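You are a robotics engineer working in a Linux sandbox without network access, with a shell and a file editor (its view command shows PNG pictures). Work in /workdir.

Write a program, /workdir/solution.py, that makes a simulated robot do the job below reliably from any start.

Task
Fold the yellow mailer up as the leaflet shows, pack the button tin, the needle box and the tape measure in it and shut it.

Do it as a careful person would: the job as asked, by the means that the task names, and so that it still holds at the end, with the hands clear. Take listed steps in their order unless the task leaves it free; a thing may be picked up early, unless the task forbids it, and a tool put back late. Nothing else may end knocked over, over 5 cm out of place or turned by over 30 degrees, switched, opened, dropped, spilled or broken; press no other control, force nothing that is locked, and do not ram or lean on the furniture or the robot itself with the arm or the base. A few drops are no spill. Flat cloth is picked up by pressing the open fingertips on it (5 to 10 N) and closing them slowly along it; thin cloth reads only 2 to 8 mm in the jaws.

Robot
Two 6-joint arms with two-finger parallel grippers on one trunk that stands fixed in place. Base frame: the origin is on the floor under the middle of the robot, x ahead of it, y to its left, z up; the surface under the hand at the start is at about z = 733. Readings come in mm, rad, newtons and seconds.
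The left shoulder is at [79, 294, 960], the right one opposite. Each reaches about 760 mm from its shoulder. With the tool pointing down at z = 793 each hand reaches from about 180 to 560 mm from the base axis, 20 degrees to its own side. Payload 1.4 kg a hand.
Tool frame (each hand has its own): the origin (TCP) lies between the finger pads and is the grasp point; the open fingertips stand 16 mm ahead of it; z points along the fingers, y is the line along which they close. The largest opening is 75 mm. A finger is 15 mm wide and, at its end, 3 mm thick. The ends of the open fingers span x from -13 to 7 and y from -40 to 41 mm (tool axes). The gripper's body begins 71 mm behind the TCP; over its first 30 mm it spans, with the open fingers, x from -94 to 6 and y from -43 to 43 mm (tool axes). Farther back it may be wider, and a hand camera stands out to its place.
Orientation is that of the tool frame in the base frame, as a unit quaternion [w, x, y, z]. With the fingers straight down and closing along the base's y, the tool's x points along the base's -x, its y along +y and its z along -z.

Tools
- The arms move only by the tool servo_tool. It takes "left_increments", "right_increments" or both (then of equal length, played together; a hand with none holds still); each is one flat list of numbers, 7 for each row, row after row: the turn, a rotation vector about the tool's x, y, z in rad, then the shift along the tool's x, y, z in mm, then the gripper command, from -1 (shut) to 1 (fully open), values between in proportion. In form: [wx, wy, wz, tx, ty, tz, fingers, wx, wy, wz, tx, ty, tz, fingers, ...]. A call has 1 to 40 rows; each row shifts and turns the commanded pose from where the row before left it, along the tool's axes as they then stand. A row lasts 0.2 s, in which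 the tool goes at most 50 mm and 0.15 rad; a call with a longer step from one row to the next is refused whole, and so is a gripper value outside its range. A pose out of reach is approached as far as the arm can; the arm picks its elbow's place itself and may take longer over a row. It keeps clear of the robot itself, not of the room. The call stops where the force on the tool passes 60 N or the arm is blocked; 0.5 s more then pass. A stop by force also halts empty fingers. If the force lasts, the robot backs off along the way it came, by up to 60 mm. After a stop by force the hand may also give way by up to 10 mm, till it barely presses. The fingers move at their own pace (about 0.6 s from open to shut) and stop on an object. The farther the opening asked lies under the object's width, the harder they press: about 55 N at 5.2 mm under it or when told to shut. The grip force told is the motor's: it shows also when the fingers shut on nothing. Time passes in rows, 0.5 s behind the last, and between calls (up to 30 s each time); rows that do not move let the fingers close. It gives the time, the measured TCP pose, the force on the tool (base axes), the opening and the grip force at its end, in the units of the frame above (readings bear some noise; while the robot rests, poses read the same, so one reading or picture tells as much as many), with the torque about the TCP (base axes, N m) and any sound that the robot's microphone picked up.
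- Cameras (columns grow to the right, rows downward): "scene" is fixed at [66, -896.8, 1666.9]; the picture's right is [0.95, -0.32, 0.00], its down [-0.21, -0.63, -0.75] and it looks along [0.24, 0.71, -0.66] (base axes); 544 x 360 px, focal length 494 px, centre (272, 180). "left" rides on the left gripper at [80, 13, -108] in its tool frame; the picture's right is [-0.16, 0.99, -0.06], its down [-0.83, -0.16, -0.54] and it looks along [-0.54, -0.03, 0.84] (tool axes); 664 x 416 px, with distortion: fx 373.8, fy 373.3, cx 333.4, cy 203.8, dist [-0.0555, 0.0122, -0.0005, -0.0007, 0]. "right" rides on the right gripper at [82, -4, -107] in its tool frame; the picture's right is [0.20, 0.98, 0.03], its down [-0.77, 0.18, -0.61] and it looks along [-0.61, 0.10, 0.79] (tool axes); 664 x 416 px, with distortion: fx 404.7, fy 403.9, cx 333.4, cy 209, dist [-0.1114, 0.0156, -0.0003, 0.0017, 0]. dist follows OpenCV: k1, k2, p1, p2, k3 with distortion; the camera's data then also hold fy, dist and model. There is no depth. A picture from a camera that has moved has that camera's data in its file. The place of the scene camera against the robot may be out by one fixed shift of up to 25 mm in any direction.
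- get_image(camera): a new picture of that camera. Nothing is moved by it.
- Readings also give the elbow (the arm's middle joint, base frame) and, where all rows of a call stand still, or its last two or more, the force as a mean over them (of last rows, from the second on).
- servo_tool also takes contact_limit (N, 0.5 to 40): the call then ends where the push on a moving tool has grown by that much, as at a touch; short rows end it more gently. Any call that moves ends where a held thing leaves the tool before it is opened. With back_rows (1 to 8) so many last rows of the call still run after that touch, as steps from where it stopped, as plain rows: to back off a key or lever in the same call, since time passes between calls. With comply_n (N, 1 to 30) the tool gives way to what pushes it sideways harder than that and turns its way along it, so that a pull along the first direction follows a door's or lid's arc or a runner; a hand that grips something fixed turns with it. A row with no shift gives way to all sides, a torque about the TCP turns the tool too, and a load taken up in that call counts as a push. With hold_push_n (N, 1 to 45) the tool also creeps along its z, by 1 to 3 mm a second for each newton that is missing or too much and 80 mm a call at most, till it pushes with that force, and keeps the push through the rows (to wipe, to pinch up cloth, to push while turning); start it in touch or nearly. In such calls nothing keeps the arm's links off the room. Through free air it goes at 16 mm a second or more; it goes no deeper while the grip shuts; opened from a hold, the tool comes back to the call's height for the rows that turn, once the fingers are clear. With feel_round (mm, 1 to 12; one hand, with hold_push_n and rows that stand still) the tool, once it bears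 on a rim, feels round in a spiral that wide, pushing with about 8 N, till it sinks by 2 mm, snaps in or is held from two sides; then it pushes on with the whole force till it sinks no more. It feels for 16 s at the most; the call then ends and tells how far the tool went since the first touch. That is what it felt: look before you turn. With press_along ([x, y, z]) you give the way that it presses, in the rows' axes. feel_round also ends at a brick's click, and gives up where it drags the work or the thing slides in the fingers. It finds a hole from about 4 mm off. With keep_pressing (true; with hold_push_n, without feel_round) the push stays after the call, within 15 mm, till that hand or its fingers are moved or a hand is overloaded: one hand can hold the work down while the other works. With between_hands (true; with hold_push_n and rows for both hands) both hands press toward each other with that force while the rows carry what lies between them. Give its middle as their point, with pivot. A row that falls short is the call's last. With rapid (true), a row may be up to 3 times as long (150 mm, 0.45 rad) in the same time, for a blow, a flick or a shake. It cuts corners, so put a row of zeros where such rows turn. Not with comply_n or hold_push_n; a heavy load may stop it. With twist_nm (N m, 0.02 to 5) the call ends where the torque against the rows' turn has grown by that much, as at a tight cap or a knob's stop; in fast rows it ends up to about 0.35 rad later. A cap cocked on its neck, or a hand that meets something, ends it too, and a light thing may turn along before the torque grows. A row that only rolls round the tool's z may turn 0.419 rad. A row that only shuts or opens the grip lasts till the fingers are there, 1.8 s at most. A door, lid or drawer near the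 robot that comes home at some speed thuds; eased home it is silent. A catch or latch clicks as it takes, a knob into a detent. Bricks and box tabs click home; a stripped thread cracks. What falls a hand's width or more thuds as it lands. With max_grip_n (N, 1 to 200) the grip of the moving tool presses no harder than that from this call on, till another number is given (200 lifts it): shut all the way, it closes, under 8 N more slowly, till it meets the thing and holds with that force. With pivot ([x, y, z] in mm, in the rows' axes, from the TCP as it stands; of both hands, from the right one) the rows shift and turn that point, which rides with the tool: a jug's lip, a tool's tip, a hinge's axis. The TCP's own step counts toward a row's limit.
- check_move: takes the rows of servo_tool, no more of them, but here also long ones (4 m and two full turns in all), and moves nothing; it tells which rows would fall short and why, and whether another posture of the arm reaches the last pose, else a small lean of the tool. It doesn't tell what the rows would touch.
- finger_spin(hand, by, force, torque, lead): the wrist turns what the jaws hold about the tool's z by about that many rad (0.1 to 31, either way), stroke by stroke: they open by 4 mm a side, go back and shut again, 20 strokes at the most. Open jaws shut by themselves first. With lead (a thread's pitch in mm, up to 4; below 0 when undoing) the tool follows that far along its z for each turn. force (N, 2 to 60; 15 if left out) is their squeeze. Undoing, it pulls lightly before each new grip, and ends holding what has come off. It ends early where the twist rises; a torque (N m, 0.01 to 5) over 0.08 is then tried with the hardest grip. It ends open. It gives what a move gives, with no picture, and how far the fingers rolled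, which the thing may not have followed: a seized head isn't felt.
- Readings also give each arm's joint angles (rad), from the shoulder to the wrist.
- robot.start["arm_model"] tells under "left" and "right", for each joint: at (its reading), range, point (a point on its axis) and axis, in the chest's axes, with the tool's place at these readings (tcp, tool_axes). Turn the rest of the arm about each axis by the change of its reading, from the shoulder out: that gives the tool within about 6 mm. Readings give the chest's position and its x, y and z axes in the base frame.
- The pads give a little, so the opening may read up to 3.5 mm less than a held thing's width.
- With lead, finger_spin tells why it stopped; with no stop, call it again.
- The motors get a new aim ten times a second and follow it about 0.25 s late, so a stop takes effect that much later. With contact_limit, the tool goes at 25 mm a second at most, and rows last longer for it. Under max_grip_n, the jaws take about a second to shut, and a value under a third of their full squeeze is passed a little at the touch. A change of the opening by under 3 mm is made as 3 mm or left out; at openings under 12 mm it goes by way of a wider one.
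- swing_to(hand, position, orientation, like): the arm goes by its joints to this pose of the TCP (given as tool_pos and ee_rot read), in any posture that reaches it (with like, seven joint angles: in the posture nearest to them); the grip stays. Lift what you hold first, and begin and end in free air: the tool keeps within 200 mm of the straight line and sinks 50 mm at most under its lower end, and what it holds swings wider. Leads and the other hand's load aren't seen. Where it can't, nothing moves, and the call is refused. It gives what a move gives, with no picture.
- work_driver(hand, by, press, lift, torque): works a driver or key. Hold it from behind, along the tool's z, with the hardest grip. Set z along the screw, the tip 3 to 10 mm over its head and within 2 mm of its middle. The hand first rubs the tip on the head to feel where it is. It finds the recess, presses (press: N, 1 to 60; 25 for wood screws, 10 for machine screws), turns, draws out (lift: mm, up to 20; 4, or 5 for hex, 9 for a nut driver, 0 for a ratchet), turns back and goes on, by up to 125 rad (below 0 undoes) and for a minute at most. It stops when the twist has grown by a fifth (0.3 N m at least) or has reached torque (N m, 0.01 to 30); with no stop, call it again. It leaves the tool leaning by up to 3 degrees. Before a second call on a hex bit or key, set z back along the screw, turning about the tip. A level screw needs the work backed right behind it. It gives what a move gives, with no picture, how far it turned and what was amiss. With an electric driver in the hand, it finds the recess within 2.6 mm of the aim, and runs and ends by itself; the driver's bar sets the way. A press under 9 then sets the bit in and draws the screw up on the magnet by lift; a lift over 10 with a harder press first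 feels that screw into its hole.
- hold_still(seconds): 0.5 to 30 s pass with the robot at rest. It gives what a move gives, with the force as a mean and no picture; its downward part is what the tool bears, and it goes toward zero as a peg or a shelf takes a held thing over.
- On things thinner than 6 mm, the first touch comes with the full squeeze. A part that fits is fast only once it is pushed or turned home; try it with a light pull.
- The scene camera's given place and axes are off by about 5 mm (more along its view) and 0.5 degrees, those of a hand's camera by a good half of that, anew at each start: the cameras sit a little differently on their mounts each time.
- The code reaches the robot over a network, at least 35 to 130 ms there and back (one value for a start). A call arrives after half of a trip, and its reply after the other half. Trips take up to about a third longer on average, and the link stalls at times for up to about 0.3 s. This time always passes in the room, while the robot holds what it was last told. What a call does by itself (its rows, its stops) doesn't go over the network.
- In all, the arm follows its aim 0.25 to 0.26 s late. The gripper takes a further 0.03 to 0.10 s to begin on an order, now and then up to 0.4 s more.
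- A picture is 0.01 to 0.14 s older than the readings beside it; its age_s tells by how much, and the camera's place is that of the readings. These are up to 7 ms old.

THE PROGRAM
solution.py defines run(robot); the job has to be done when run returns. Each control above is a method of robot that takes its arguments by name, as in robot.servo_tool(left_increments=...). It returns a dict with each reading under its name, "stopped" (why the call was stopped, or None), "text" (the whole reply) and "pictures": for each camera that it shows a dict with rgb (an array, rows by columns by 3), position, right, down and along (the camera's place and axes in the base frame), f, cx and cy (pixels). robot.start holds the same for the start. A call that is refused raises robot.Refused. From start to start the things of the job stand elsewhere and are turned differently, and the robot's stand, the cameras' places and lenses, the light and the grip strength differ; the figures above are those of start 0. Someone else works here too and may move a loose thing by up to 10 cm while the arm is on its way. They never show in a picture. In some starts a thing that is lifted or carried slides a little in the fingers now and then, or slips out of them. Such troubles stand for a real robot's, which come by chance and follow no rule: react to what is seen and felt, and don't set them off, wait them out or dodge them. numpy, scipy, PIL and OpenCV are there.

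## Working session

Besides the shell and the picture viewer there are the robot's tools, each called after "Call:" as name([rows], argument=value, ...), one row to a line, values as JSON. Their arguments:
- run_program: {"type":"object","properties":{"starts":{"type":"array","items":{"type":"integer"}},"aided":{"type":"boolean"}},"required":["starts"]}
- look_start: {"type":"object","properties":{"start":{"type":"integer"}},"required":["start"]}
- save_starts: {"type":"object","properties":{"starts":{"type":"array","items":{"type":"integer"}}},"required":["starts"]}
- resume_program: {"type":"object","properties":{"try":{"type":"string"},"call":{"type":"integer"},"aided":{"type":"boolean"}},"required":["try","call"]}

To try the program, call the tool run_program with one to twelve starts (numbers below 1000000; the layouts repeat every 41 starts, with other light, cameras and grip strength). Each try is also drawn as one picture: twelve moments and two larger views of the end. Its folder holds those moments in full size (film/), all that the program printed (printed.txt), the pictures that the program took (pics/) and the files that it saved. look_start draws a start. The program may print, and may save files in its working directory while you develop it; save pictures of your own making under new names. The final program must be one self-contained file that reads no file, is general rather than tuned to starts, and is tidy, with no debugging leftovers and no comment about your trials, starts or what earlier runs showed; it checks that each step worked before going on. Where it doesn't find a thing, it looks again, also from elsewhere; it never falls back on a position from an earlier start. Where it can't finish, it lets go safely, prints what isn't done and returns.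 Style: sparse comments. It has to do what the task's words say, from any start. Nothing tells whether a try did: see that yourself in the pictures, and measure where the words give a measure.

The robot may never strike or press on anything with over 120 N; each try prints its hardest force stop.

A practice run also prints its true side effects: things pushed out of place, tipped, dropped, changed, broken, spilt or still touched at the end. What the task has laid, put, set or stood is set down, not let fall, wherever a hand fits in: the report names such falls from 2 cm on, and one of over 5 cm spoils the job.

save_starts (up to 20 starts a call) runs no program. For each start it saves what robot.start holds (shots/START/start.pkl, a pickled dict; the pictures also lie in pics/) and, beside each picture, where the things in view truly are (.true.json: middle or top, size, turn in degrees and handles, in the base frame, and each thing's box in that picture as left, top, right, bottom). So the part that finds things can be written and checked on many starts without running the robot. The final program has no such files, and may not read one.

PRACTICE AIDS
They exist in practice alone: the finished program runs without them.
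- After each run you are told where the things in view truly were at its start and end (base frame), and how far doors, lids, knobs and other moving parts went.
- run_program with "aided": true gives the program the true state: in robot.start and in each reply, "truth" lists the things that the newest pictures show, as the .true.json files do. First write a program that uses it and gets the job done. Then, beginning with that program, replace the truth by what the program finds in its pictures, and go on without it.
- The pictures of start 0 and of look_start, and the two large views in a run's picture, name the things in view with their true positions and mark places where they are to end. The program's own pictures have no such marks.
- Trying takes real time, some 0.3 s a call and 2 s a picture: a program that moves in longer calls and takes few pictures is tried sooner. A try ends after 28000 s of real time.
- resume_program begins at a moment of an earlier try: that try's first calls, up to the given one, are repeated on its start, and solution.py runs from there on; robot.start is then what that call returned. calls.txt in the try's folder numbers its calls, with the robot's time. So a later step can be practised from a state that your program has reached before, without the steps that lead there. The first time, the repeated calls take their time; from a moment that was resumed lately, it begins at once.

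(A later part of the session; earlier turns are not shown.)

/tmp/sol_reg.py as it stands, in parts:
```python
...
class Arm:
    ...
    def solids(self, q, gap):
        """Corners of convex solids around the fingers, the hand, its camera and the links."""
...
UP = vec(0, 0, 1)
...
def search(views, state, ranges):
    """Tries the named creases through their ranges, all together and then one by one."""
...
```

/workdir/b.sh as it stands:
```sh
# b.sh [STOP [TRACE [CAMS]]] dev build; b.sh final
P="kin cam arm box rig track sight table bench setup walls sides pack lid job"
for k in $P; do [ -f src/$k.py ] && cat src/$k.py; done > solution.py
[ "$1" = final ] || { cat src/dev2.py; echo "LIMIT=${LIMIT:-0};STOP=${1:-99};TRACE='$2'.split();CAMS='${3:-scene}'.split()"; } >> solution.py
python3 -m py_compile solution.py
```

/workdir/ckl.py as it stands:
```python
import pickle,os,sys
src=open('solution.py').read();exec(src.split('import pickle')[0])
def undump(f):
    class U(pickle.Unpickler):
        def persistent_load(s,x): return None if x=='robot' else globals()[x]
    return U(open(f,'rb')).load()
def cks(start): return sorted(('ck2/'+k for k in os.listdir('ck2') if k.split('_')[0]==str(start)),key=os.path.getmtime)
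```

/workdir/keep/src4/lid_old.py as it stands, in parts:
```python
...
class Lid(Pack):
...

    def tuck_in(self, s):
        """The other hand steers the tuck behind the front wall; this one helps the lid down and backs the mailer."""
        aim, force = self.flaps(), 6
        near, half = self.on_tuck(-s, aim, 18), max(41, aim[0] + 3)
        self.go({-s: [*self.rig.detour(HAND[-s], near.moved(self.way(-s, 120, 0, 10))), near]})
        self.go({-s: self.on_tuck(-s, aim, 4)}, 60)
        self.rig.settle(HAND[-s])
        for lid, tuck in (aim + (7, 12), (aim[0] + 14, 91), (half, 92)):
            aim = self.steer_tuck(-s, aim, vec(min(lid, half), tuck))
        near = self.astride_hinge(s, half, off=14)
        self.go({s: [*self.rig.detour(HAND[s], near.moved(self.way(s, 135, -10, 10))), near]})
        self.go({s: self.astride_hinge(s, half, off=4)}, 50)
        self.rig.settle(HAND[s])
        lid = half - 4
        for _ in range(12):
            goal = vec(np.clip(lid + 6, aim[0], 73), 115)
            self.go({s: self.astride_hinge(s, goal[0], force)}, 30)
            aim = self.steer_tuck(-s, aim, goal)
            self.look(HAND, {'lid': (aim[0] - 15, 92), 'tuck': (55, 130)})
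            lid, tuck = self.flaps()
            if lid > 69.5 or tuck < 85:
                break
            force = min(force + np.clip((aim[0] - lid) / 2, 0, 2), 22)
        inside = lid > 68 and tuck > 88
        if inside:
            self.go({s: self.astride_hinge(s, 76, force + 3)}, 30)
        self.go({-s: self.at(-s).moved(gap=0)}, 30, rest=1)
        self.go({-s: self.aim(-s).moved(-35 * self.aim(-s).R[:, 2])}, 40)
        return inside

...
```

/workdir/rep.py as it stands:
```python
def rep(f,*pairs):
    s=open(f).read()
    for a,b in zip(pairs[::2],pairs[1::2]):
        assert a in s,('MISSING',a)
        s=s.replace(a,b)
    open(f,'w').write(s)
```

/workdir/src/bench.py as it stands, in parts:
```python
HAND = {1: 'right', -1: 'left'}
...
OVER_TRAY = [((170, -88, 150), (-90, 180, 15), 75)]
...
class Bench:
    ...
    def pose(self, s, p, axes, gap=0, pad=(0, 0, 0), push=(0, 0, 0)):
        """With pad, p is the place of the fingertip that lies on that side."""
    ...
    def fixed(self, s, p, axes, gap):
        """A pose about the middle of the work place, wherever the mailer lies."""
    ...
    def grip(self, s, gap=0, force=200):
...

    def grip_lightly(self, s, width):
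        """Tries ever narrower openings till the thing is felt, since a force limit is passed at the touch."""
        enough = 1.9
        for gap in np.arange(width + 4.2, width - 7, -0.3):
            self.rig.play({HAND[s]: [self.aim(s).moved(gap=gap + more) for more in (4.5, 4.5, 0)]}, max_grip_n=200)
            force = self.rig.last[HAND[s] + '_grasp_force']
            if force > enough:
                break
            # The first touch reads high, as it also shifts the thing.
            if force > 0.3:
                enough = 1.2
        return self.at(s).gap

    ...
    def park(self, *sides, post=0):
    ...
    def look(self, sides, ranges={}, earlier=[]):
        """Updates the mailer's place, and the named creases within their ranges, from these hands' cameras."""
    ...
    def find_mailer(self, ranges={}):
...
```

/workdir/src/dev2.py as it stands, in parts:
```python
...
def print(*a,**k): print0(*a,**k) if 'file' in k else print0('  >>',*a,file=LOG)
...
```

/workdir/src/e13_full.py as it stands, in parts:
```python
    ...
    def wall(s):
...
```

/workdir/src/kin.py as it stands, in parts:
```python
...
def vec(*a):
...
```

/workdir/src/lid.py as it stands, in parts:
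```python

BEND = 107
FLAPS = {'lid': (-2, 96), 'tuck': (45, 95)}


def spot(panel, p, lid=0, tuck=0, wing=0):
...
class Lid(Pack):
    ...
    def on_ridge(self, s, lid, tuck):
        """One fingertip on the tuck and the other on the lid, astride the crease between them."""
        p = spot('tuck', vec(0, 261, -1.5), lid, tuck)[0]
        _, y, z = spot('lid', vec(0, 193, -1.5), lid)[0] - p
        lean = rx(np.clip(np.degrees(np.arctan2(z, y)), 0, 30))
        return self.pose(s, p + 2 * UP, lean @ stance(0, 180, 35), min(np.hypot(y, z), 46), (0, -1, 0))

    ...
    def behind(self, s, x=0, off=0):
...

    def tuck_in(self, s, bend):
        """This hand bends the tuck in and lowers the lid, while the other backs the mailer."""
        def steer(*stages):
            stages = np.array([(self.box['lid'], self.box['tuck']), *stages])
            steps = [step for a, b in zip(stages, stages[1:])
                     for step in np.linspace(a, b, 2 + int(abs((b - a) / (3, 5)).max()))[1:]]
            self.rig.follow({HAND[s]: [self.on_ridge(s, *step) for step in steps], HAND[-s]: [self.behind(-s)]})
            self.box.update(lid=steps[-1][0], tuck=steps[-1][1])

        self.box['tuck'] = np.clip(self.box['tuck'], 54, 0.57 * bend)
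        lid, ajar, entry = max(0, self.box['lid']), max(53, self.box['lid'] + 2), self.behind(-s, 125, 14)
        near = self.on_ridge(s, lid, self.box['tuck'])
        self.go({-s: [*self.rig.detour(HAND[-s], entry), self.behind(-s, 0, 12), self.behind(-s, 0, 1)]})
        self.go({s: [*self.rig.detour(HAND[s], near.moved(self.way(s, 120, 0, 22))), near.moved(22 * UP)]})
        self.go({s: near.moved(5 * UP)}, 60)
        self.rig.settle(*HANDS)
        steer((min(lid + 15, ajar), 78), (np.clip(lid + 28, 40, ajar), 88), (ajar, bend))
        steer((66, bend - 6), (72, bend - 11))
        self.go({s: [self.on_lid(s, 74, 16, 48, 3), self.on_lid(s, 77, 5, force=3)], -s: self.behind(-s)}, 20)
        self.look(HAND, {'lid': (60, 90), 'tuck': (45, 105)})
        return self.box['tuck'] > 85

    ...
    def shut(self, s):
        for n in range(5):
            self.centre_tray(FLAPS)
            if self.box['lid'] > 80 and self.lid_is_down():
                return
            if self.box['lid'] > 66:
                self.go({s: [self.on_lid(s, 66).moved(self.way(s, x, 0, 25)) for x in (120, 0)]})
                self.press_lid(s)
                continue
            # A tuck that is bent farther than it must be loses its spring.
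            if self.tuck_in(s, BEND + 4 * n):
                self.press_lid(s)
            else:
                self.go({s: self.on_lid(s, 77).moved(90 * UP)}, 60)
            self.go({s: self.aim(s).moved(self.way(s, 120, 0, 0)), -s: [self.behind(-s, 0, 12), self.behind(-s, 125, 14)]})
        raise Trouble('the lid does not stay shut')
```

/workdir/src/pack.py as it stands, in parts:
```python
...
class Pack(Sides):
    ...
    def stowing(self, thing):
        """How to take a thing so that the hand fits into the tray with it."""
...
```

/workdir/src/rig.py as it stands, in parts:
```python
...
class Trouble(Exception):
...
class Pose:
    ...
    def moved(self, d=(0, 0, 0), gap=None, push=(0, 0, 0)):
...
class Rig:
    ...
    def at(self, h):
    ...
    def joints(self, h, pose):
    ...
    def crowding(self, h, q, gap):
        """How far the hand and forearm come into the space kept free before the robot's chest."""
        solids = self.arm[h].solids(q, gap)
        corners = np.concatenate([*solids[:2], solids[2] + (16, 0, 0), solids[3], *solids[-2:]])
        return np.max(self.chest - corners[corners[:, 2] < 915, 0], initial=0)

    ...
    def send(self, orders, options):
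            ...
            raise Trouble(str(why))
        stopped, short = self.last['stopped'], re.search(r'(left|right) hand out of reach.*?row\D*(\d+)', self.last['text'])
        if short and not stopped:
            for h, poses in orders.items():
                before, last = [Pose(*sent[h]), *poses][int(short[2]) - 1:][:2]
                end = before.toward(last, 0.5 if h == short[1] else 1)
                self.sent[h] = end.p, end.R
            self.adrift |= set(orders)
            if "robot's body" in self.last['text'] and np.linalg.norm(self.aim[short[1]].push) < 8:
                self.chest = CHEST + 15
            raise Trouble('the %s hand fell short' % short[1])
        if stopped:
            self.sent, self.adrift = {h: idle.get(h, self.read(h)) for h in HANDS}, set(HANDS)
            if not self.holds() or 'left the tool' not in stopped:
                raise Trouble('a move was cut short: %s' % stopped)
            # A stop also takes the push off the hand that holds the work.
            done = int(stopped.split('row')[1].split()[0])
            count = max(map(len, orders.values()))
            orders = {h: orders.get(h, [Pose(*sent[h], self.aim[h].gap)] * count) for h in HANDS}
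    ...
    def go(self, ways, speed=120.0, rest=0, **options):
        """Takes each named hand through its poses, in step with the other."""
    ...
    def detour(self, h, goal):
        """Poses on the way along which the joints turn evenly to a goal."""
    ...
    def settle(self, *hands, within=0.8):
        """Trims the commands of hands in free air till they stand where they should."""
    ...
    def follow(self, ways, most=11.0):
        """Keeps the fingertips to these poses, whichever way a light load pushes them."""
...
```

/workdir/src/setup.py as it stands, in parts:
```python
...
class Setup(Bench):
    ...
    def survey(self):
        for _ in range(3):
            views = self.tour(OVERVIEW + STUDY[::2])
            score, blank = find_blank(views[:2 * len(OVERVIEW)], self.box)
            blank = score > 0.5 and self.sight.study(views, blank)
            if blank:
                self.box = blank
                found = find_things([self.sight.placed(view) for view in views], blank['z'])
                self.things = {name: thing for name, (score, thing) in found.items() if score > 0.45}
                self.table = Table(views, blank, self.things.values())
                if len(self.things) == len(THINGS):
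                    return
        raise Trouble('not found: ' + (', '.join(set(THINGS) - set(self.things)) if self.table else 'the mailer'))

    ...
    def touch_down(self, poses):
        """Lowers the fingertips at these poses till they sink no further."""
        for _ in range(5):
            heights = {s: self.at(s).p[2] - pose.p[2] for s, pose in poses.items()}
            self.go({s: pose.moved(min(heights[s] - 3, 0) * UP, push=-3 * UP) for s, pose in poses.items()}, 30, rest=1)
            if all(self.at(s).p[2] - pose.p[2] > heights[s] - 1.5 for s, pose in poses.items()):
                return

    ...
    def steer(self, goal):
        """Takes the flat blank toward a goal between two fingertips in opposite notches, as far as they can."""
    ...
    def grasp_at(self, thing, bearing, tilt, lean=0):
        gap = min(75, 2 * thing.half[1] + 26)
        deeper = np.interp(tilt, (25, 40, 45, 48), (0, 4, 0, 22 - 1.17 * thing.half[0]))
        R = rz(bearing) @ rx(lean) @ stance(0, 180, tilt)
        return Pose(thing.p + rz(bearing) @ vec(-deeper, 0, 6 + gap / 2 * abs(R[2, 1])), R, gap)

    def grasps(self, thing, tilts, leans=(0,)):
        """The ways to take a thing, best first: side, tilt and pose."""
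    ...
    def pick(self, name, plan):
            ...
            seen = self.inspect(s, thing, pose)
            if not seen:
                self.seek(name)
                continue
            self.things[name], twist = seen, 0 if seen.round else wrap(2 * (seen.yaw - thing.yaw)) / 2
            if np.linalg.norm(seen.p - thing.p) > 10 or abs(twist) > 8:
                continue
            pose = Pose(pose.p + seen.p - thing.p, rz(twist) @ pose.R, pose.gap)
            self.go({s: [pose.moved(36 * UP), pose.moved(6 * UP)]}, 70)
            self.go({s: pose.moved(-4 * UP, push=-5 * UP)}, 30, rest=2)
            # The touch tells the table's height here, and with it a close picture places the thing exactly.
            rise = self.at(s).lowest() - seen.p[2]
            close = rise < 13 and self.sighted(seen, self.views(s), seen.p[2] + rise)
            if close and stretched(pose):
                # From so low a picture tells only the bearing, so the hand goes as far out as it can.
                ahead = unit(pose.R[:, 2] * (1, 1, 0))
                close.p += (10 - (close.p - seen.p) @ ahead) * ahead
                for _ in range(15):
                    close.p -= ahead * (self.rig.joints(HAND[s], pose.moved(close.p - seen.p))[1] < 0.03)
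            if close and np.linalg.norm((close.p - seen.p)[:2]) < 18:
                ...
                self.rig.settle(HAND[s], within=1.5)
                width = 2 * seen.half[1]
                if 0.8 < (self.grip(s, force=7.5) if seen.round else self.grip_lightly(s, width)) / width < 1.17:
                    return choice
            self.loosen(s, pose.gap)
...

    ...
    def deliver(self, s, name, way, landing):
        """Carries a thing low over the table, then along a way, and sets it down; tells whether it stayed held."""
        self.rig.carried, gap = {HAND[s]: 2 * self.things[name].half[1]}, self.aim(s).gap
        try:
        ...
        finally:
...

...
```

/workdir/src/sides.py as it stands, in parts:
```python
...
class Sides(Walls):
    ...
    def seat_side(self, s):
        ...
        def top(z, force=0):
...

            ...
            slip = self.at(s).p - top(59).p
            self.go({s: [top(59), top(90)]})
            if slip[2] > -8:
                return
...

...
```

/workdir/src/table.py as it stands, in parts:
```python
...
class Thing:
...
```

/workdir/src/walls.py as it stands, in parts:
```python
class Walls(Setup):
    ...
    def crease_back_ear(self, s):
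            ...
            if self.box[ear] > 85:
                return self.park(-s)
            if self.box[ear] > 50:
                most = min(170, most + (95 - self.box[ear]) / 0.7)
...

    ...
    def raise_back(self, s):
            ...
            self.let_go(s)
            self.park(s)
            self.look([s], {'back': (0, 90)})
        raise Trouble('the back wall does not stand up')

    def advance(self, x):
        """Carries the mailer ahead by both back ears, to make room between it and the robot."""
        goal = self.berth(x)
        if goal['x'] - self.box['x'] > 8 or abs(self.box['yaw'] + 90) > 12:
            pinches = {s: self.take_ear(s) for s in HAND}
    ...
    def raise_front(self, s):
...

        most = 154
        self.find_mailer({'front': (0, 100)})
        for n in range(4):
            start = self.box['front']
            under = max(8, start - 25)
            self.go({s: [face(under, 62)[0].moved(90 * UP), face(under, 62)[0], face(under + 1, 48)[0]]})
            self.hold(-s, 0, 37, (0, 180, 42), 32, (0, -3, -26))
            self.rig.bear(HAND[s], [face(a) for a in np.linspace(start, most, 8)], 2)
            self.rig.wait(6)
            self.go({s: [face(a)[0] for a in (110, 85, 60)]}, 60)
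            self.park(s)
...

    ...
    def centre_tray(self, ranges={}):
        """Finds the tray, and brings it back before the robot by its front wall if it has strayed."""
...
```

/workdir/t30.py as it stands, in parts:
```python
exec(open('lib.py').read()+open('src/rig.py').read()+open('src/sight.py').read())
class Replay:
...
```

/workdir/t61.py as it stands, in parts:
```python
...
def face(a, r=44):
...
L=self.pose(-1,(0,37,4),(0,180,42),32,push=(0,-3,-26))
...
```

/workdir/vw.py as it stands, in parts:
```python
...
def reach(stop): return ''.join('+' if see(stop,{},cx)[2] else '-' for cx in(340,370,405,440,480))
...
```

```bash
cd /workdir; sed -i '/^for a in(20,60/,$d' t61.py; cat >> t61.py <<'E'
D=np.random.default_rng(0).normal(size=(6000,3));D/=np.linalg.norm(D,axis=1)[:,None]
def sep(R,L):
    S=j.rig.arm['right'].solids(j.rig.joints('right',R)[0],R.gap);SL=j.rig.arm['left'].solids(j.rig.joints('left',L)[0],L.gap)
    return min((round(((a@D.T).min(0)-(b@D.T).max(0)).max()),i,k) for i,a in enumerate(S) for k,b in enumerate(SL))
up=lambda p:p.moved((100+j.box['z']-p.p[2])*UP)
print([sep(face(a)[0],L) for a in(20,60,85,110,130,154)],'lift right',sep(up(face(60)[0]),L),'lift left',sep(face(60)[0],up(L)),'both',sep(up(face(60)[0]),up(L)))
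j.rig.q['left']=j.rig.joints('left',up(L))[0];j.rig.q['right']=j.rig.joints('right',up(face(60)[0]))[0]
W={s:j.rig.detour(HAND[s],j.fixed(s,*OVER_TRAY[0]).moved((26,0,0))) for s in HAND}
print([sep(face(60)[0],p) for p in W[-1]]);print([sep(a,b) for a,b in zip(W[1],W[-1])])
E
python3 t61.py
```

```text
430.8635184860234 -2.196446115811246 724.0780129624983 -89.51589260523667
[(58, 2, 2), (42, 2, 2), (24, 2, 2), (5, 2, 2), (-8, 2, 2), (-25, 2, 2)] lift right (47, 2, 5) lift left (44, 2, 2) both (42, 2, 2)
[(39, 2, 2), (33, 2, 1), (27, 2, 1), (26, 2, 1), (34, 2, 1), (50, 2, 1), (67, 2, 1)]
[(3, 2, 2), (47, 2, 2), (71, 2, 1), (113, 2, 2), (186, 2, 2)]
```

```bash
cd /workdir; for f in $(grep -l "hand out of reach" runs/*/log.txt | sort -V | tail -14); do echo $f; grep -B2 "hand out of reach" $f | cut -c1-190 | sed 's/out of reach, approached as far as the arm can//' | head -7; done
```

```text
runs/084_start7/log.txt
      bear 1.9
 850 1302s flaps 543 0.75: lid=2~19 tuck=55~36 box(403,-5,-86) err(0,0,0) l e(-9,-4,-8) P(0,0,-2) g0
  ! 854 ["left hand : row 2 (row 2: the arm would meet the robot's body; short by 6.0 mm and 0.017 rad)"]
runs/094_start3/log.txt
CK 6 start_front -1 call 284
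 288  406s find_mailer 564 0.89: f=0~50 box(366,4,-89) err(-1,0,-1) l e(-1,-3,-1) P(0,0,0) g75
  ! 289 ["right hand : row 16 (row 16: the arm would meet the robot's body; short by 10.0 mm and 0.0 rad)"]
  >> trouble: a move was cut short: None
 303  428s find_mailer 555 0.89: f=0~51 box(366,4,-89) err(-1,1,-1)
  ! 304 ["right hand : row 16 (row 16: the arm would meet the robot's body; short by 11.0 mm and 0.0 rad)"]
  >> trouble: a move was cut short: None
runs/100_start1/log.txt
 810 1359s fold_side 339 0.87: Lo=52~54 Lt=20~50 Li=80~49 box(395,-3,-90) err(2,0,0) r e(2,-4,-3) P(0,0,-16) g9
      bear 8.8
  ! 834 ["left hand : row 1 (row 1: the arm can't take that pose from this posture; short by 0.0 mm and 0.052 rad)"]
runs/100_start2/log.txt
1000 1468s tuck_in 187 0.59: lid=52~53 tuck=124~119 box(325,114,-123) err(3,3,0) r e(-2,-5,4) P(0,-6,-6) g54 l e(1,-1,-1) P(0,3,0) g0
1008 1477s tuck_in 196 0.74: lid=56~56 tuck=124~120 box(319,118,-123) err(3,3,0) r e(-1,-6,3) P(0,-6,-7) g54 l e(1,-2,-2) P(-1,2,1) g0
  ! 1009 ["right hand : row 1 (row 1: the arm would meet the robot's body; short by 4.0 mm and 0.017 rad)"]
  >> trouble: a move was cut short: None
  ! 1013 ["right hand : row 3 (row 3: the arm would meet the robot's body; short by 16.0 mm and 0.0 rad)"]
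1028 1500s look_round FAILED: lid=35~56 tuck=72~120 box(319,118,-123) err(78,-41,-13) r e(8,-4,-7) P(0,0,0) g75 l e(-1,10,16) P(0,0,0) g75
  ! 1033 ['right hand : row 10 (row 10: joint 4 at its end (1 is at the shoulder); short by 13.0 mm and 0.087 rad)']
runs/100_start8/log.txt
  93   needle box (401,486,734) seen (401,485,734,29) true(391,486,746,30,0)
  98  121s look_round 807 0.94: box(347,-103,-76) err(-1,0,0)
  ! 99 ["left hand : row 22 (row 22: the arm would meet the robot's body; short by 17.0 mm and 0.017 rad)"]
  >> trouble: a move was cut short: None
 115  148s look_round 797 0.95: box(347,-103,-76) err(-1,0,0) r e(2,-3,-6) P(0,0,0) g75
  ! 116 ["left hand : row 21 (row 21: the arm would meet the robot's body; short by 4.0 mm and 0.035 rad)"]
  >> trouble: a move was cut short: None
runs/100_start39/log.txt
 610  953s fold_side 267 0.75: b=89 Ro=~46 Rt=27~55 Ri=74~45 LbE=92 box(376,1,-94) err(0,-2,0) l e(-6,-17,-15) P(0,0,-16) g2
      bear 13.0
  ! 630 ["right hand : row 6 (row 6: the arm would meet the robot's body; short by 17.0 mm and 0.052 rad)"]
--
 667 1048s fold_side 281 0.78: Ro=~46 Rt=21~42 Ri=71~50 LbE=93 box(376,-4,-93) err(1,-2,-1) l e(-6,-11,-11) P(0,0,-16) g2
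      bear 6.5
  ! 689 ["right hand : row 6 (row 6: the arm would meet the robot's body; short by 15.0 mm and 0.052 rad)"]
runs/114_start27/log.txt
 529  812s fold_side 405 0.91: Ro=~89 Rt=70~88 Ri=~75 box(412,-1,-88) err(0,-1,0) l e(0,2,4) P(0,0,-16) g2
 531  816s fold_side 406 0.91: f=86~87 box(412,-1,-88) err(0,-1,0) l e(0,2,4) P(0,0,-16) g2
  ! 537 ["right hand : row 16 (row 16: the arm would meet the robot's body; short by 11.0 mm and 0.035 rad)"]
runs/115_start16/log.txt
 613  825s fold_side 371 0.87: f=87~87 box(393,20,-101) err(1,2,0) r e(-2,2,8) P(0,0,0) g75 l e(-2,3,1) P(0,0,-16) g2
 616  827s   seat_side+4: Ri=102 r[89.6 77.2 101.9]tab90.8 err(1,2,0) l e(-2,3,1) P(0,0,-16) g2
  ! 621 ["right hand : row 12 (row 12: the arm would meet the robot's body; short by 3.0 mm and 0.017 rad)", 'heard: click, click']
  >> trouble: a move was cut short: None
  ! 625 ["right hand : row 3 (row 3: the arm would meet the robot's body; short by 17.0 mm and 0.0 rad)"]
runs/115_start27/log.txt
 277  379s raise_back 330 0.93: b=17~17 box(308,-2,-87) err(0,0,0) r e(2,-6,0) P(0,0,-20) g0
 289  401s raise_back 295 0.88: b=33~31 box(308,-2,-88) err(-1,0,0) r e(2,-6,0) P(0,0,-20) g0
  ! 293 ["left hand : row 7 (row 7: the arm would meet the robot's body; short by 10.0 mm and 0.122 rad)"]
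  >> trouble: a move was cut short: None
  ! 298 ["left hand : row 1 (row 1: the arm would meet the robot's body; short by 3.0 mm and 0.017 rad)"]
runs/127_start48/log.txt
 529  825s fold_side 157 0.70: f=92 b=84 Ro=~79 Rt=~90 Ri=4~63 RW=-18 LbE=135 box(364,93,-129) err(0,-1,0) l e(-29,-9,3) P(0,0,-16) g2
 531  831s fold_side 150 0.71: f=92~89 box(363,93,-128) err(0,-1,0) l e(-29,-9,3) P(0,0,-16) g2
  ! 532 ['right hand : row 8 (row 8: the arm would meet the other arm; short by 20.0 mm and 0.105 rad)', 'the right forearm leant on something, 
  >> trouble: a move was cut short: stopped in row 9 (right hand): the arm was blocked (forearm on the other arm); the commanded pose is now the measured one
  ! 538 ['left hand : row 5 (row 5: the arm would meet the other arm; short by 4.0 mm and 0.0 rad)']
  ! 539 ['right hand : row 1 (row 1: the arm would meet the other arm; short by 12.0 mm and 0.07 rad)']
  ! 540 ['left hand : row 2 (row 2: the arm would meet the other arm; short by 25.0 mm and 0.017 rad)']
runs/127_start53/log.txt
      bear 12.0
 487  746s fold_side 181 0.81: Ro=~53 Rt=~23 Ri=2~44 LbE=113 box(383,46,-109) err(-1,0,1) l e(-16,1,-3) P(0,0,-16) g2
  ! 496 ['right hand : row 2 (row 2: the arm would meet the other arm; short by 4.0 mm and 0.052 rad)', 'the right forearm leant on something, u
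  >> trouble: the right hand fell short
  ! 497 ['the right forearm leant on something, up to 5 N']
  ! 498 ['left hand : row 2 (row 2: the arm would meet the other arm; short by 9.0 mm and 0.035 rad)']
  ! 501 ['left hand : row 2 (row 2: the arm would meet the other arm; short by 5.0 mm and 0.017 rad)']
runs/127_start57/log.txt
  99   tape measure (273,320,725) seen (241,269,724,0) true(238,271,734,50,0)
 106   tape measure (273,320,725) seen (238,265,725,-1) true(238,271,734,50,0)
  ! 109 ["left hand : row 12 (row 12: the arm would meet the robot's body; short by 4.0 mm and 0.07 rad)"]
runs/127_start69/log.txt
  ! 481 ['the left forearm leant on something, up to 6 N']
  ! 483 ['stopped in row 2 (right hand): the held thing left the tool; the commanded pose is now the measured one']
  ! 484 ['left hand : row 1 (row 1: the arm would meet the other arm; short by 27.0 mm and 0.087 rad)']
  >> trouble: the left hand fell short
  ! 490 ['left hand : row 3 (row 3: the arm would meet the other arm; short by 20.0 mm and 0.017 rad)']
  ! 491 ['right hand : row 2 (row 2: the arm would meet the other arm; short by 19.0 mm and 0.0 rad)']
runs/153_start46/log.txt
CK 6 start_front -1 call 357
 361  531s look_round 702 0.88: f=21~21 box(424,-4,-88) err(-1,-2,0)
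  ! 362 ["right hand : row 19 (row 19: the arm would meet the robot's body; short by 6.0 mm and 0.0 rad)"]
  >> trouble: the right hand fell short
  ! 363 ["right hand : row 1 (row 1: the arm would meet the robot's body; short by 4.0 mm and 0.0 rad)"]
  ! 366 ["right hand : row 3 (row 3: the arm would meet the robot's body; short by 17.0 mm and 0.0 rad)"]
  ! 369 ["right hand : row 1 (row 1: the arm would meet the robot's body; short by 8.0 mm and 0.0 rad)"]
```

```bash
cd /workdir; python3 - <<'E'
from rep import rep
rep('src/walls.py','''        most = 154
        self.find_mailer({'front': (0, 100)})
        for n in range(4):
            start = self.box['front']
            under''','''        most = 154
        for n in range(5):
            self.find_mailer({'front': (0, 110), 'back': (10, 90)})
            start = self.box['front']
            # A wall that leans out lifts its ears, and the side walls then don't close over them.
            if start > 85 - n:
                return
            if start > 50 and n:
                most = min(163, most + (87 - start) / 0.6)
            under''','''            self.park(s)
            self.find_mailer({'front': (0, 110), 'back': (10, 90)})
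            # A wall that leans out lifts its ears, and the side walls then don't close over them.
            if self.box['front'] > 84 - n:
                return
            if self.box['front'] > 50:
                most = min(163, most + (87 - self.box['front']) / 0.6)
''','''            self.park(-s)
''')
rep('src/sides.py','''            self.go({s: [top(59), top(90)]})
''','''            # Opening frees fingertips that have dug into the card.
            self.go({s: [top(59), top(64), *(top(z).moved(gap=24) for z in (64, 64, 64, 64, 90))]})
''')
rep('src/rig.py','''corners[corners[:, 2] < 915, 0], initial=0)''','''corners[(corners[:, 2] < 915) & (abs(corners[:, 1]) < 500), 0], initial=0)''',
'''re.search(r'(left|right) hand out of reach.*?row\\D*(\\d+)', self.last['text'])''','''re.search(r'(left|right) hand out of reach.*?row\\D*(\\d+).*', self.last['text'])''',
'''raise Trouble('the %s hand fell short' % short[1])''','''raise Trouble(short[0])''',
'''if "robot's body" in self.last['text'] and''','''if "robot's body" in short[0] and''')
rep('src/bench.py','''    def grip_lightly(self, s, width):''','''    def grip_lightly(self, s, width, least):''','np.arange(width + 4.2, width - 7, -0.3)','np.arange(width + 4.2, least - 2, -0.3)')
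rep('src/setup.py','2 * thing.half[1] + 26','2 * thing.half[1] + 36',
'''                width = 2 * seen.half[1]
                if 0.8 < (self.grip(s, force=7.5) if seen.round else self.grip_lightly(s, width)) / width < 1.17:
''','''                # A box may also lie on its narrow side.
                width, least = 2 * seen.half[1], 0.8 * (2 * seen.half[1] if seen.round else seen.height)
                if least < (self.grip(s, force=7.5) if seen.round else self.grip_lightly(s, width, least)) < 1.17 * width:
''','''            self.go({s: [pose.moved(36 * UP), pose.moved(6 * UP)]}, 70)
''','''            self.go({s: pose.moved(36 * UP)}, 70)
            self.rig.settle(HAND[s], within=3)
            self.go({s: pose.moved(6 * UP)}, 70)
''','{HAND[s]: 2 * self.things[name].half[1]}','{HAND[s]: self.at(s).gap}')
rep('src/lid.py','''            self.rig.follow({HAND[s]: [self.on_ridge(s, *step) for step in steps], HAND[-s]: [self.behind(-s)]})
''','''            self.rig.follow({HAND[s]: [self.on_ridge(s, *step).moved(trim) for step in steps], HAND[-s]: [self.behind(-s)]})
''','''        near = self.on_ridge(s, lid, self.box['tuck'])
''','''        near, trim = self.on_ridge(s, lid, self.box['tuck']), np.zeros(3)
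''','''        steer((66, bend - 6), (72, bend - 11))
''','''        for _ in range(3):
            planned = dict(self.box)
            seen, self.box = self.look(HAND, {'lid': (35, 80), 'tuck': (55, 125)}).state, planned
            if seen['tuck'] > bend - 2:
                break
            miss = spot('tuck', ON_TUCK, ajar, bend + 1)[0] - spot('tuck', ON_TUCK, seen['lid'], seen['tuck'])[0]
            trim += miss * min(1, 8 / np.linalg.norm(miss))
            steer((ajar, bend))
        steer((66, bend - 6), (72, bend - 11))
''',"spot('tuck', vec(0, 261, -1.5), lid, tuck)","spot('tuck', ON_TUCK, lid, tuck)","spot('lid', vec(0, 193, -1.5), lid)","spot('lid', ON_LID, lid)",
'BEND = 107\n','BEND = 107\nON_LID, ON_TUCK = vec(0, 193, -1.5), vec(0, 261, -1.5)\n')
E
LIMIT=400 sh b.sh 99 follow; cat > t62.py <<'E'
from ckl import *
for f in cks(111):
    j,i,d=undump(f)
    if i==12: break
j.rig.chest=166
for name,yaws in(('button tin',(0,)),('needle box',(0,45,90,135))):
  for x in(170,200,240):
    o=[]
    for y in(-400,-480,-557,-620):
        r=''
        for yaw in yaws:
            u=Thing(name,vec(x,y,j.box['z']),yaw);j.things[name]=u
            r+='S' if j.stowing(u) else 'g' if next(j.grasps(u,(20,30,10,40,0,-10,-20,-28,45),(0,12,-12)),None) else '-'
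        o.append(r)
    print(name,x,o)
E
python3 t62.py
```

```text
button tin 170 ['-', '-', 'g', 'S']
button tin 200 ['g', 'g', 'S', 'S']
button tin 240 ['S', 'S', 'S', 'S']
needle box 170 ['----', '----', 'gggg', 'SSgg']
needle box 200 ['gg-g', 'gg-g', 'gSgg', 'SSSg']
needle box 240 ['ggSg', 'ggSg', 'gSSg', 'SSSg']
```

Call:
resume_program(try="163_start111", call=797, aided=true)

```text
start 111: the program ran to its end; ended at 1436 s after 188 calls; force stops 0; side effects: none; picture: runs/164_start111/film.png
truly, at the start (base frame, mm): yellow mailer middle [432.0, 101.0, 732.0], turned -110.0 degrees; button tin middle [416.0, 367.0, 742.0], turned 147.0 degrees; yellow mailer inside top [436.0, 100.0, 733.0], turned -110.0 degrees; needle box middle [629.0, 323.0, 740.0], turned -43.0 degrees; tape measure middle [568.0, -173.0, 740.0], turned 109.0 degrees; yellow mailer right front ear middle [312.0, 16.0, 732.0], turned to -0.0 degrees (shut 90.0, open 0.0); yellow mailer right inner wall middle [369.0, -75.0, 732.0], turned to 0.0 degrees (shut 90.0, open 0.0); yellow mailer right wall top middle [380.0, -47.0, 732.0], turned to 0.0 degrees (shut 90.0, open 0.0); yellow mailer right outer wall middle [390.0, -18.0, 732.0], turned to -0.0 degrees (shut 90.0, open 0.0); yellow mailer left front ear middle [393.0, 243.0, 732.0], turned to -0.0 degrees (shut 90.0, open 0.0); yellow mailer front wall middle [351.0, 130.0, 732.0], turned to 0.0 degrees (shut 90.0, open 0.0); yellow mailer right back ear middle [472.0, -42.0, 732.0], turned to 0.0 degrees (shut 90.0, open 0.0); yellow mailer left outer wall middle [475.0, 220.0, 732.0], turned to -0.0 degrees (shut 90.0, open 0.0); yellow mailer left wall top middle [485.0, 249.0, 732.0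], turned to 0.0 degrees (shut 90.0, open 0.0); yellow mailer left inner wall middle [496.0, 277.0, 732.0], turned to 0.0 degrees (shut 90.0, open 0.0); yellow mailer back wall middle [514.0, 72.0, 732.0], turned to -0.0 degrees (shut 90.0, open 0.0)
truly, at the end (base frame, mm): yellow mailer middle [393.0, 15.0, 732.0], turned -91.0 degrees; yellow mailer right wall top middle [391.0, -81.0, 787.0], turned to 92.5 degrees (shut 90.0, open 0.0); yellow mailer left wall top middle [394.0, 110.0, 787.0], turned to 92.9 degrees (shut 90.0, open 0.0); yellow mailer right outer wall middle [391.0, -84.0, 760.0], turned to 89.5 degrees (shut 90.0, open 0.0); yellow mailer right lid wing middle [391.0, -73.0, 765.0], turned to 89.6 degrees (shut 90.0, open 0.0); yellow mailer right inner wall middle [391.0, -77.0, 760.0], turned to 86.7 degrees (shut 90.0, open 0.0); yellow mailer left outer wall middle [394.0, 113.0, 760.0], turned to 89.5 degrees (shut 90.0, open 0.0); yellow mailer left inner wall middle [394.0, 106.0, 760.0], turned to 86.3 degrees (shut 90.0, open 0.0); yellow mailer lid middle [393.0, 15.0, 785.0], turned to 91.4 degrees (shut 90.0, open 0.0); yellow mailer front wall middle [333.0, 15.0, 759.0], turned to 89.4 degrees (shut 90.0, open 0.0); yellow mailer tuck flap middle [336.0, 15.0, 758.0], turned to 88.2 degrees (shut 90.0, open 0.0); yellow mailer back wall middle [451.0, 14.0, 760.0], turned to 91.0 degrees (shut 90.0, open 0.0)
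truly, parts that move: yellow mailer right front ear turns from 90 (shut) to 0 (open) degrees: -0 at the start, -27.6 to 157.8 on the way, 89.5 at the end; yellow mailer right inner wall turns from 90 (shut) to 0 (open) degrees: 0 at the start, 0 to 98.6 on the way, 86.7 at the end; yellow mailer right wall top turns from 90 (shut) to 0 (open) degrees: 0 at the start, 0 to 99.1 on the way, 92.5 at the end; yellow mailer right outer wall turns from 90 (shut) to 0 (open) degrees: -0 at the start, -0 to 90.6 on the way, 89.5 at the end; yellow mailer left front ear turns from 90 (shut) to 0 (open) degrees: -0 at the start, -27.6 to 156.6 on the way, 89.5 at the end; yellow mailer front wall turns from 90 (shut) to 0 (open) degrees: 0 at the start, 0 to 146.1 on the way, 89.4 at the end; yellow mailer right back ear turns from 90 (shut) to 0 (open) degrees: 0 at the start, 0 to 152.8 on the way, 89.5 at the end; yellow mailer left outer wall turns from 90 (shut) to 0 (open) degrees: -0 at the start, -0 to 90.5 on the way, 89.5 at the end
```

```bash
cd /workdir; cut -c1-170 runs/164_start111/log.txt
```

```text
resumed /workdir/ck2/111_347.6_202.6_941.3_343.3_-194.7_940.3_1232.8.pkl [ 347.6  202.5  941.1  343.3 -194.6  940.1 1232.8]
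 805 1237s look_round 1738 0.80: lid=~-2 tuck=58~57 box(396,7,-87) err(1,0,-1)
    815 e(0,2,4)P(0,0,-1) e(1,0,1)P(0,0,0) L3 T61 r(34,-5)(397,5,-87,0)
    818 e(0,0,1)P(-1,0,-2) e(-1,1,-1)P(0,0,-1) L8 T73 r(35,-4)(397,5,-87,0)
    821 e(0,1,2)P(-1,0,-2) e(0,0,-2)P(0,0,0) L12 T81 r(36,-4)(397,5,-87,0)
    824 e(-1,1,1)P(-1,0,-3) e(0,2,2)P(-1,0,0) L18 T85 r(35,-5)(397,5,-87,0)
    827 e(0,-3,-1)P(-1,0,-3) e(1,1,1)P(0,0,0) L26 T86 r(35,-5)(397,5,-87,0)
    830 e(1,-1,0)P(-1,0,-3) e(0,-1,0)P(-1,0,0) L31 T87 r(33,-5)(397,5,-87,0)
    833 e(0,-2,0)P(-1,1,-3) e(2,1,2)P(-1,0,0) L37 T89 r(34,-6)(397,5,-87,0)
    836 e(1,-3,-1)P(-1,2,-4) e(-1,1,-1)P(-2,0,0) L43 T92 r(33,-5)(397,5,-87,0)
    839 e(1,-4,-1)P(-2,2,-4) e(-1,0,-1)P(-1,0,0) L49 T95 r(31,-4)(398,6,-87,0)
    842 e(-1,-2,-2)P(-2,3,-4) e(1,4,3)P(-1,-1,0) L56 T98 r(27,0)(403,7,-88,0)
    845 e(0,-2,-2)P(-1,3,-3) e(0,4,2)P(-1,-2,0) L56 T98 r(28,1)(403,7,-88,0)
    848 e(0,-2,-1)P(0,3,-2) e(0,4,1)P(-1,-3,-1) L56 T98 r(27,0)(403,7,-88,0)
 851 1280s tuck_in 103 0.78: b=91 lid=56~56 tuck=98~98 box(400,9,-87) err(-1,-1,0) r e(0,-2,-1) P(0,3,-2) g44 l e(0,4,2) P(-2,-3,-1) g0
    854 e(4,-2,-2)P(-2,3,-2) e(-1,3,1)P(-1,-4,-1) L54 T99 r(28,-1)(401,10,-88,0)
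    857 e(-1,-3,-1)P(-2,4,-3) e(-2,1,-1)P(-1,-5,-1) L53 T103 r(30,-3)(399,14,-90,0)
 861 1288s tuck_in 100 0.75: lid=52~57 tuck=104~101 box(396,11,-89) err(-1,-6,0) r e(-1,-2,-1) P(-2,4,-2) g44 l e(-2,1,-1) P(0,-5,-1) g0
    863 e(1,1,-1)P(-2,4,-2) e(-2,0,-1)P(0,-5,-1) L49 T105 r(29,-3)(399,16,-91,0)
    866 e(-2,1,1)P(-2,4,-2) e(0,0,0)P(0,-5,-1) L48 T105 r(29,-4)(398,19,-91,0)
    869 e(-2,1,1)P(-1,4,-2) e(0,-1,-1)P(0,-5,-1) L48 T106 r(29,-4)(398,19,-91,0)
 872 1300s tuck_in 69 0.58: lid=48~50 tuck=106~108 box(394,18,-90) err(-2,-3,0) r e(-2,1,1) P(-1,4,-2) g44 l e(0,-1,-1) P(0,-5,-1) g0
    875 e(-2,2,4)P(-1,4,-3) e(0,-1,-1)P(0,-4,-1) L52 T106 r(29,-4)(397,19,-91,0)
    878 e(-3,-1,1)P(-1,4,-4) e(1,-1,0)P(0,-4,-1) L59 T104 r(29,-5)(397,19,-91,0)
    881 e(-3,0,2)P(0,4,-4) e(0,-1,0)P(-1,-4,0) L62 T102 r(30,-5)(397,18,-91,0)
    884 e(-2,0,2)P(1,4,-4) e(0,-2,-2)P(-1,-4,0) L64 T101 r(35,-5)(397,18,-91,0)
    887 e(-3,0,2)P(1,5,-5) e(0,-1,0)P(-2,-3,1) L64 T101 r(35,-5)(397,18,-91,0)
    890 e(-3,0,2)P(1,5,-6) e(-1,-1,0)P(-1,-3,0) L64 T101 r(35,-5)(397,18,-91,0)
 894 1320s tuck_in 164 0.75: lid=72~73 tuck=62~63 box(397,8,-89) err(0,-9,0) r e(-6,6,3) P(0,0,-3) g66
 905 1336s look_round 1621 0.79: lid=42~41 tuck=62~64 box(393,14,-90) err(2,0,-1)
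    913 e(1,-2,0)P(0,0,0) e(0,0,-1)P(0,0,0) L49 T65 r(30,-4)(393,11,-90,0)
    916 e(0,-1,1)P(0,1,0) e(-1,1,2)P(0,0,0) L56 T70 r(26,-3)(395,12,-90,0)
    919 e(0,-2,1)P(-1,1,-1) e(0,1,1)P(0,0,0) L56 T73 r(25,-3)(396,12,-90,0)
    922 e(-3,-4,0)P(-1,2,-2) e(1,2,1)P(0,0,0) L57 T80 r(25,-3)(397,13,-91,0)
    925 e(-1,-3,0)P(-1,3,-2) e(1,2,1)P(-1,-1,0) L58 T89 r(24,-1)(398,13,-91,0)
    928 e(-1,-4,0)P(0,4,-2) e(-1,4,2)P(-1,-2,0) L58 T99 r(23,0)(399,13,-90,0)
    931 e(0,-2,0)P(0,5,-3) e(-1,4,2)P(-1,-3,-1) L57 T103 r(23,0)(399,13,-90,0)
    934 e(0,-2,-1)P(0,6,-3) e(-2,4,2)P(0,-5,-2) L57 T105 r(23,0)(399,13,-90,0)
 937 1369s tuck_in 125 0.87: lid=57~58 tuck=105~105 box(396,16,-89) err(-1,0,0) r e(0,-2,-1) P(0,6,-3) g41 l e(-2,4,2) P(0,-5,-2) g0
    940 e(5,4,1)P(-1,6,-3) e(-2,4,2)P(1,-5,-2) L53 T110 r(23,0)(399,14,-90,0)
 944 1375s tuck_in 108 0.72: lid=53~53 tuck=110~109 box(393,15,-91) err(-1,-4,-1) r e(2,1,1) P(-2,5,-4) g41 l e(-1,2,0) P(2,-6,-2) g0
    946 e(2,0,-2)P(-2,5,-4) e(-1,2,0)P(1,-6,-2) L57 T110 r(24,-2)(396,16,-91,0)
    949 e(-1,-1,0)P(-2,5,-3) e(1,-1,-1)P(2,-6,-3) L60 T109 r(25,-5)(393,18,-92,0)
    952 e(-3,-2,2)P(-2,5,-3) e(1,-3,-2)P(1,-6,-2) L65 T109 r(25,-7)(392,18,-93,0)
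    955 e(-3,-1,-1)P(0,5,-2) e(2,-3,-2)P(0,-5,-1) L70 T110 r(25,-7)(392,18,-93,0)
    958 e(-1,2,1)P(1,4,-1) e(0,-1,-1)P(-1,-4,0) L71 T108 r(25,-5)(394,17,-92,0)
 963 1393s tuck_in 185 0.77: lid=74~74 tuck=101~105 box(391,15,-90) err(0,-2,0) r e(2,7,1) P(0,0,-3) g66
 976 1418s look_round 1608 0.79: lid=91~87 tuck=88~85 LW=89 box(391,18,-90) err(1,0,0)
 980 1428s lid_is_down 503 0.83: lid=91~90 tuck=88~75 box(389,21,-91) err(-1,3,0)
 985 1436s shut: box(389,21,-91) err(-1,3,0)
CK 18 shut 1 call 985
real 368s
```

```bash
cd /workdir; python3 - <<'E'
from rep import rep
rep('src/lid.py','''[self.on_ridge(s, *step).moved(trim) for step in steps]''','''[self.on_ridge(s, *step) for step in steps]''',
'''self.box['tuck']), np.zeros(3)''','''self.box['tuck']), np.zeros(2)''',
'''        for _ in range(3):
            planned = dict(self.box)
            seen, self.box = self.look(HAND, {'lid': (35, 80), 'tuck': (55, 125)}).state, planned
            if seen['tuck'] > bend - 2:
                break
            miss = spot('tuck', ON_TUCK, ajar, bend + 1)[0] - spot('tuck', ON_TUCK, seen['lid'], seen['tuck'])[0]
            trim += miss * min(1, 8 / np.linalg.norm(miss))
            steer((ajar, bend))
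        steer((66, bend - 6), (72, bend - 11))
''','''        # The mailer gives way between the hands, so the tuck's angle is corrected before it passes the front wall.
        for stage in (ajar, max(ajar, 60)):
            for _ in range(3):
                steer((stage, BEND) + trim)
                planned = dict(self.box)
                seen, self.box = self.look(HAND, {'lid': (35, 80), 'tuck': (55, 125)}).state, planned
                if seen['tuck'] < 75:
                    return False
                trim += np.clip((stage + 4 - seen['lid'], 0.8 * (BEND - seen['tuck'])), (-8, -3), (0, 7))
                if seen['tuck'] > BEND - 4:
                    break
        steer((68, BEND) + trim, (72, BEND - 6) + trim)
''','BEND = 107','BEND = 110','def tuck_in(self, s, bend):','def tuck_in(self, s):','54, 0.57 * bend)','54, 66)','(ajar, bend))\n','(ajar, BEND))\n',
'''            # A tuck that is bent farther than it must be loses its spring.
            if self.tuck_in(s, BEND + 4 * n):''','''            if self.tuck_in(s):''','''        for n in range(5):
            self.centre_tray(FLAPS)''','''        for _ in range(5):
            self.centre_tray(FLAPS)''','BEND = 110\n','# Enough for the tuck to pass the front wall. Bent much farther, it loses its spring.\nBEND = 110\n')
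E
LIMIT=400 sh b.sh 99 follow
```

```text
(no output)
```

Call:
resume_program(try="163_start111", call=797, aided=true)

```text
start 111: the program ran to its end; ended at 1361 s after 126 calls; force stops 0; side effects: none; picture: runs/165_start111/film.png
truly, at the start (base frame, mm): yellow mailer middle [432.0, 101.0, 732.0], turned -110.0 degrees; button tin middle [416.0, 367.0, 742.0], turned 147.0 degrees; yellow mailer inside top [436.0, 100.0, 733.0], turned -110.0 degrees; needle box middle [629.0, 323.0, 740.0], turned -43.0 degrees; tape measure middle [568.0, -173.0, 740.0], turned 109.0 degrees; yellow mailer right front ear middle [312.0, 16.0, 732.0], turned to -0.0 degrees (shut 90.0, open 0.0); yellow mailer right inner wall middle [369.0, -75.0, 732.0], turned to 0.0 degrees (shut 90.0, open 0.0); yellow mailer right wall top middle [380.0, -47.0, 732.0], turned to 0.0 degrees (shut 90.0, open 0.0); yellow mailer right outer wall middle [390.0, -18.0, 732.0], turned to -0.0 degrees (shut 90.0, open 0.0); yellow mailer left front ear middle [393.0, 243.0, 732.0], turned to -0.0 degrees (shut 90.0, open 0.0); yellow mailer front wall middle [351.0, 130.0, 732.0], turned to 0.0 degrees (shut 90.0, open 0.0); yellow mailer right back ear middle [472.0, -42.0, 732.0], turned to 0.0 degrees (shut 90.0, open 0.0); yellow mailer left outer wall middle [475.0, 220.0, 732.0], turned to -0.0 degrees (shut 90.0, open 0.0); yellow mailer left wall top middle [485.0, 249.0, 732.0], turned to 0.0 degrees (shut 90.0, open 0.0); yellow mailer left inner wall middle [496.0, 277.0, 732.0], turned to 0.0 degrees (shut 90.0, open 0.0); yellow mailer back wall middle [514.0, 72.0, 732.0], turned to -0.0 degrees (shut 90.0, open 0.0)
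truly, at the end (base frame, mm): yellow mailer middle [393.0, 6.0, 732.0], turned -87.0 degrees; yellow mailer right wall top middle [398.0, -89.0, 787.0], turned to 92.5 degrees (shut 90.0, open 0.0); yellow mailer left wall top middle [388.0, 101.0, 787.0], turned to 92.9 degrees (shut 90.0, open 0.0); yellow mailer right outer wall middle [398.0, -92.0, 760.0], turned to 89.5 degrees (shut 90.0, open 0.0); yellow mailer left outer wall middle [388.0, 104.0, 760.0], turned to 89.5 degrees (shut 90.0, open 0.0); yellow mailer right lid wing middle [397.0, -81.0, 765.0], turned to 89.6 degrees (shut 90.0, open 0.0); yellow mailer left lid wing middle [388.0, 93.0, 765.0], turned to 88.9 degrees (shut 90.0, open 0.0); yellow mailer right inner wall middle [398.0, -85.0, 760.0], turned to 86.7 degrees (shut 90.0, open 0.0); yellow mailer left inner wall middle [388.0, 97.0, 760.0], turned to 86.3 degrees (shut 90.0, open 0.0); yellow mailer lid middle [393.0, 6.0, 785.0], turned to 91.0 degrees (shut 90.0, open 0.0); yellow mailer front wall middle [334.0, 3.0, 759.0], turned to 89.1 degrees (shut 90.0, open 0.0); yellow mailer tuck flap middle [337.0, 3.0, 758.0], turned to 88.5 degrees (shut 90.0, open 0.0); yellow mailer back wall middle [451.0, 9.0, 760.0], turned to 91.3 degrees (shut 90.0, open 0.0)
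truly, parts that move: yellow mailer right front ear turns from 90 (shut) to 0 (open) degrees: -0 at the start, -0 to -0 on the way, -0 at the end; yellow mailer right inner wall turns from 90 (shut) to 0 (open) degrees: 0 at the start, 0 to 86.7 on the way, 86.7 at the end; yellow mailer right wall top turns from 90 (shut) to 0 (open) degrees: 0 at the start, 0 to 92.6 on the way, 92.5 at the end; yellow mailer right outer wall turns from 90 (shut) to 0 (open) degrees: -0 at the start, -0 to 89.5 on the way, 89.5 at the end; yellow mailer left front ear turns from 90 (shut) to 0 (open) degrees: -0 at the start, -0 to 89.5 on the way, 89.5 at the end; yellow mailer front wall turns from 90 (shut) to 0 (open) degrees: 0 at the start, 0 to 90.4 on the way, 89.1 at the end; yellow mailer right back ear turns from 90 (shut) to 0 (open) degrees: 0 at the start, 0 to 89.5 on the way, 89.5 at the end; yellow mailer left outer wall turns from 90 (shut) to 0 (open) degrees: -0 at the start, -0 to 89.5 on the way, 89.5 at the end
```

```bash
cd /workdir; tail -n +9 runs/165_start111/log.txt | cut -c1-170
```

```text
    833 e(0,-3,-1)P(-1,1,-4) e(0,1,1)P(1,1,-1) L36 T90 r(35,-6)(396,5,-87,0)
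    836 e(1,-2,-2)P(-2,2,-4) e(0,0,-1)P(0,0,0) L42 T97 r(33,-5)(397,5,-87,0)
    839 e(0,0,0)P(-1,2,-4) e(0,1,0)P(0,0,0) L48 T102 r(30,-3)(399,7,-88,0)
    842 e(0,-4,-2)P(-1,3,-4) e(0,1,1)P(0,0,0) L55 T106 r(29,-3)(399,7,-88,0)
    845 e(0,-3,-3)P(-1,3,-3) e(0,3,0)P(-1,-1,0) L55 T106 r(30,-1)(401,7,-87,0)
    848 e(0,-3,-1)P(0,4,-2) e(1,2,1)P(-1,-1,0) L54 T106 r(30,-2)(401,7,-87,0)
    851 e(0,-2,0)P(0,4,-2) e(1,2,1)P(-1,-2,0) L54 T106 r(29,-2)(401,7,-87,0)
    854 e(0,-1,1)P(-1,5,-3) e(-1,3,1)P(-2,-3,0) L53 T108 r(30,-2)(401,7,-87,0)
 858 1284s tuck_in 110 0.74: b=91 lid=53~51 tuck=109~110 box(398,7,-87) err(0,-2,-1) r e(0,0,1) P(-1,5,-3) g41 l e(0,2,1) P(-2,-3,0) g0
    860 e(0,3,3)P(-1,5,-3) e(0,2,1)P(-2,-3,0) L54 T113 r(29,-1)(401,7,-87,0)
    863 e(0,2,1)P(-1,4,-4) e(-2,2,1)P(-2,-3,0) L60 T113 r(30,-1)(401,7,-87,0)
    866 e(0,0,0)P(-1,4,-3) e(-2,1,1)P(0,-4,-1) L60 T111 r(30,-2)(400,7,-87,0)
    869 e(0,0,0)P(-1,4,-3) e(-2,1,-1)P(1,-4,-2) L60 T111 r(30,-2)(400,7,-87,0)
 872 1297s tuck_in 139 0.81: lid=60~62 tuck=111~103 box(397,10,-87) err(-1,0,0) r e(0,0,0) P(-1,4,-3) g41 l e(-2,2,0) P(1,-4,-2) g0
    875 e(0,-3,-2)P(-1,4,-3) e(-2,2,0)P(2,-4,-2) L61 T112 r(30,-2)(400,7,-87,0)
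    878 e(0,-3,-2)P(-1,5,-3) e(-1,2,-1)P(3,-5,-2) L61 T113 r(30,-3)(400,7,-87,0)
    881 e(1,-2,-1)P(-1,5,-3) e(0,1,-1)P(3,-5,-2) L60 T118 r(30,-4)(399,7,-87,0)
 884 1305s tuck_in 133 0.83: lid=60~60 tuck=118~122 box(397,8,-87) err(0,-2,-1) r e(1,-2,-1) P(0,5,-3) g38 l e(0,1,-1) P(3,-6,-2) g0
    887 e(1,1,0)P(-1,6,-3) e(0,0,0)P(3,-6,-1) L66 T120 r(30,-5)(398,7,-87,0)
    890 e(2,-1,-3)P(-1,5,-2) e(3,-2,0)P(3,-6,-1) L71 T119 r(30,-7)(396,5,-87,0)
    893 e(2,0,-2)P(0,4,-1) e(3,-4,-1)P(1,-5,-1) L72 T117 r(31,-8)(394,6,-87,0)
    896 e(1,0,-2)P(0,3,1) e(1,-5,-1)P(0,-4,0) L72 T117 r(31,-9)(394,7,-87,0)
 901 1319s tuck_in 194 0.85: lid=72~72 tuck=102~105 box(392,9,-86) err(0,-1,0) r e(0,8,2) P(0,0,-3) g66
 914 1344s look_round 1826 0.80: lid=91~87 tuck=88~87 LW=89 box(391,8,-86) err(1,0,0)
 918 1353s lid_is_down 443 0.78: lid=91~89 tuck=88~75 box(390,13,-87) err(-1,4,0)
 923 1361s shut: box(390,13,-87) err(-1,4,0)
CK 18 shut 1 call 923
real 224s
```

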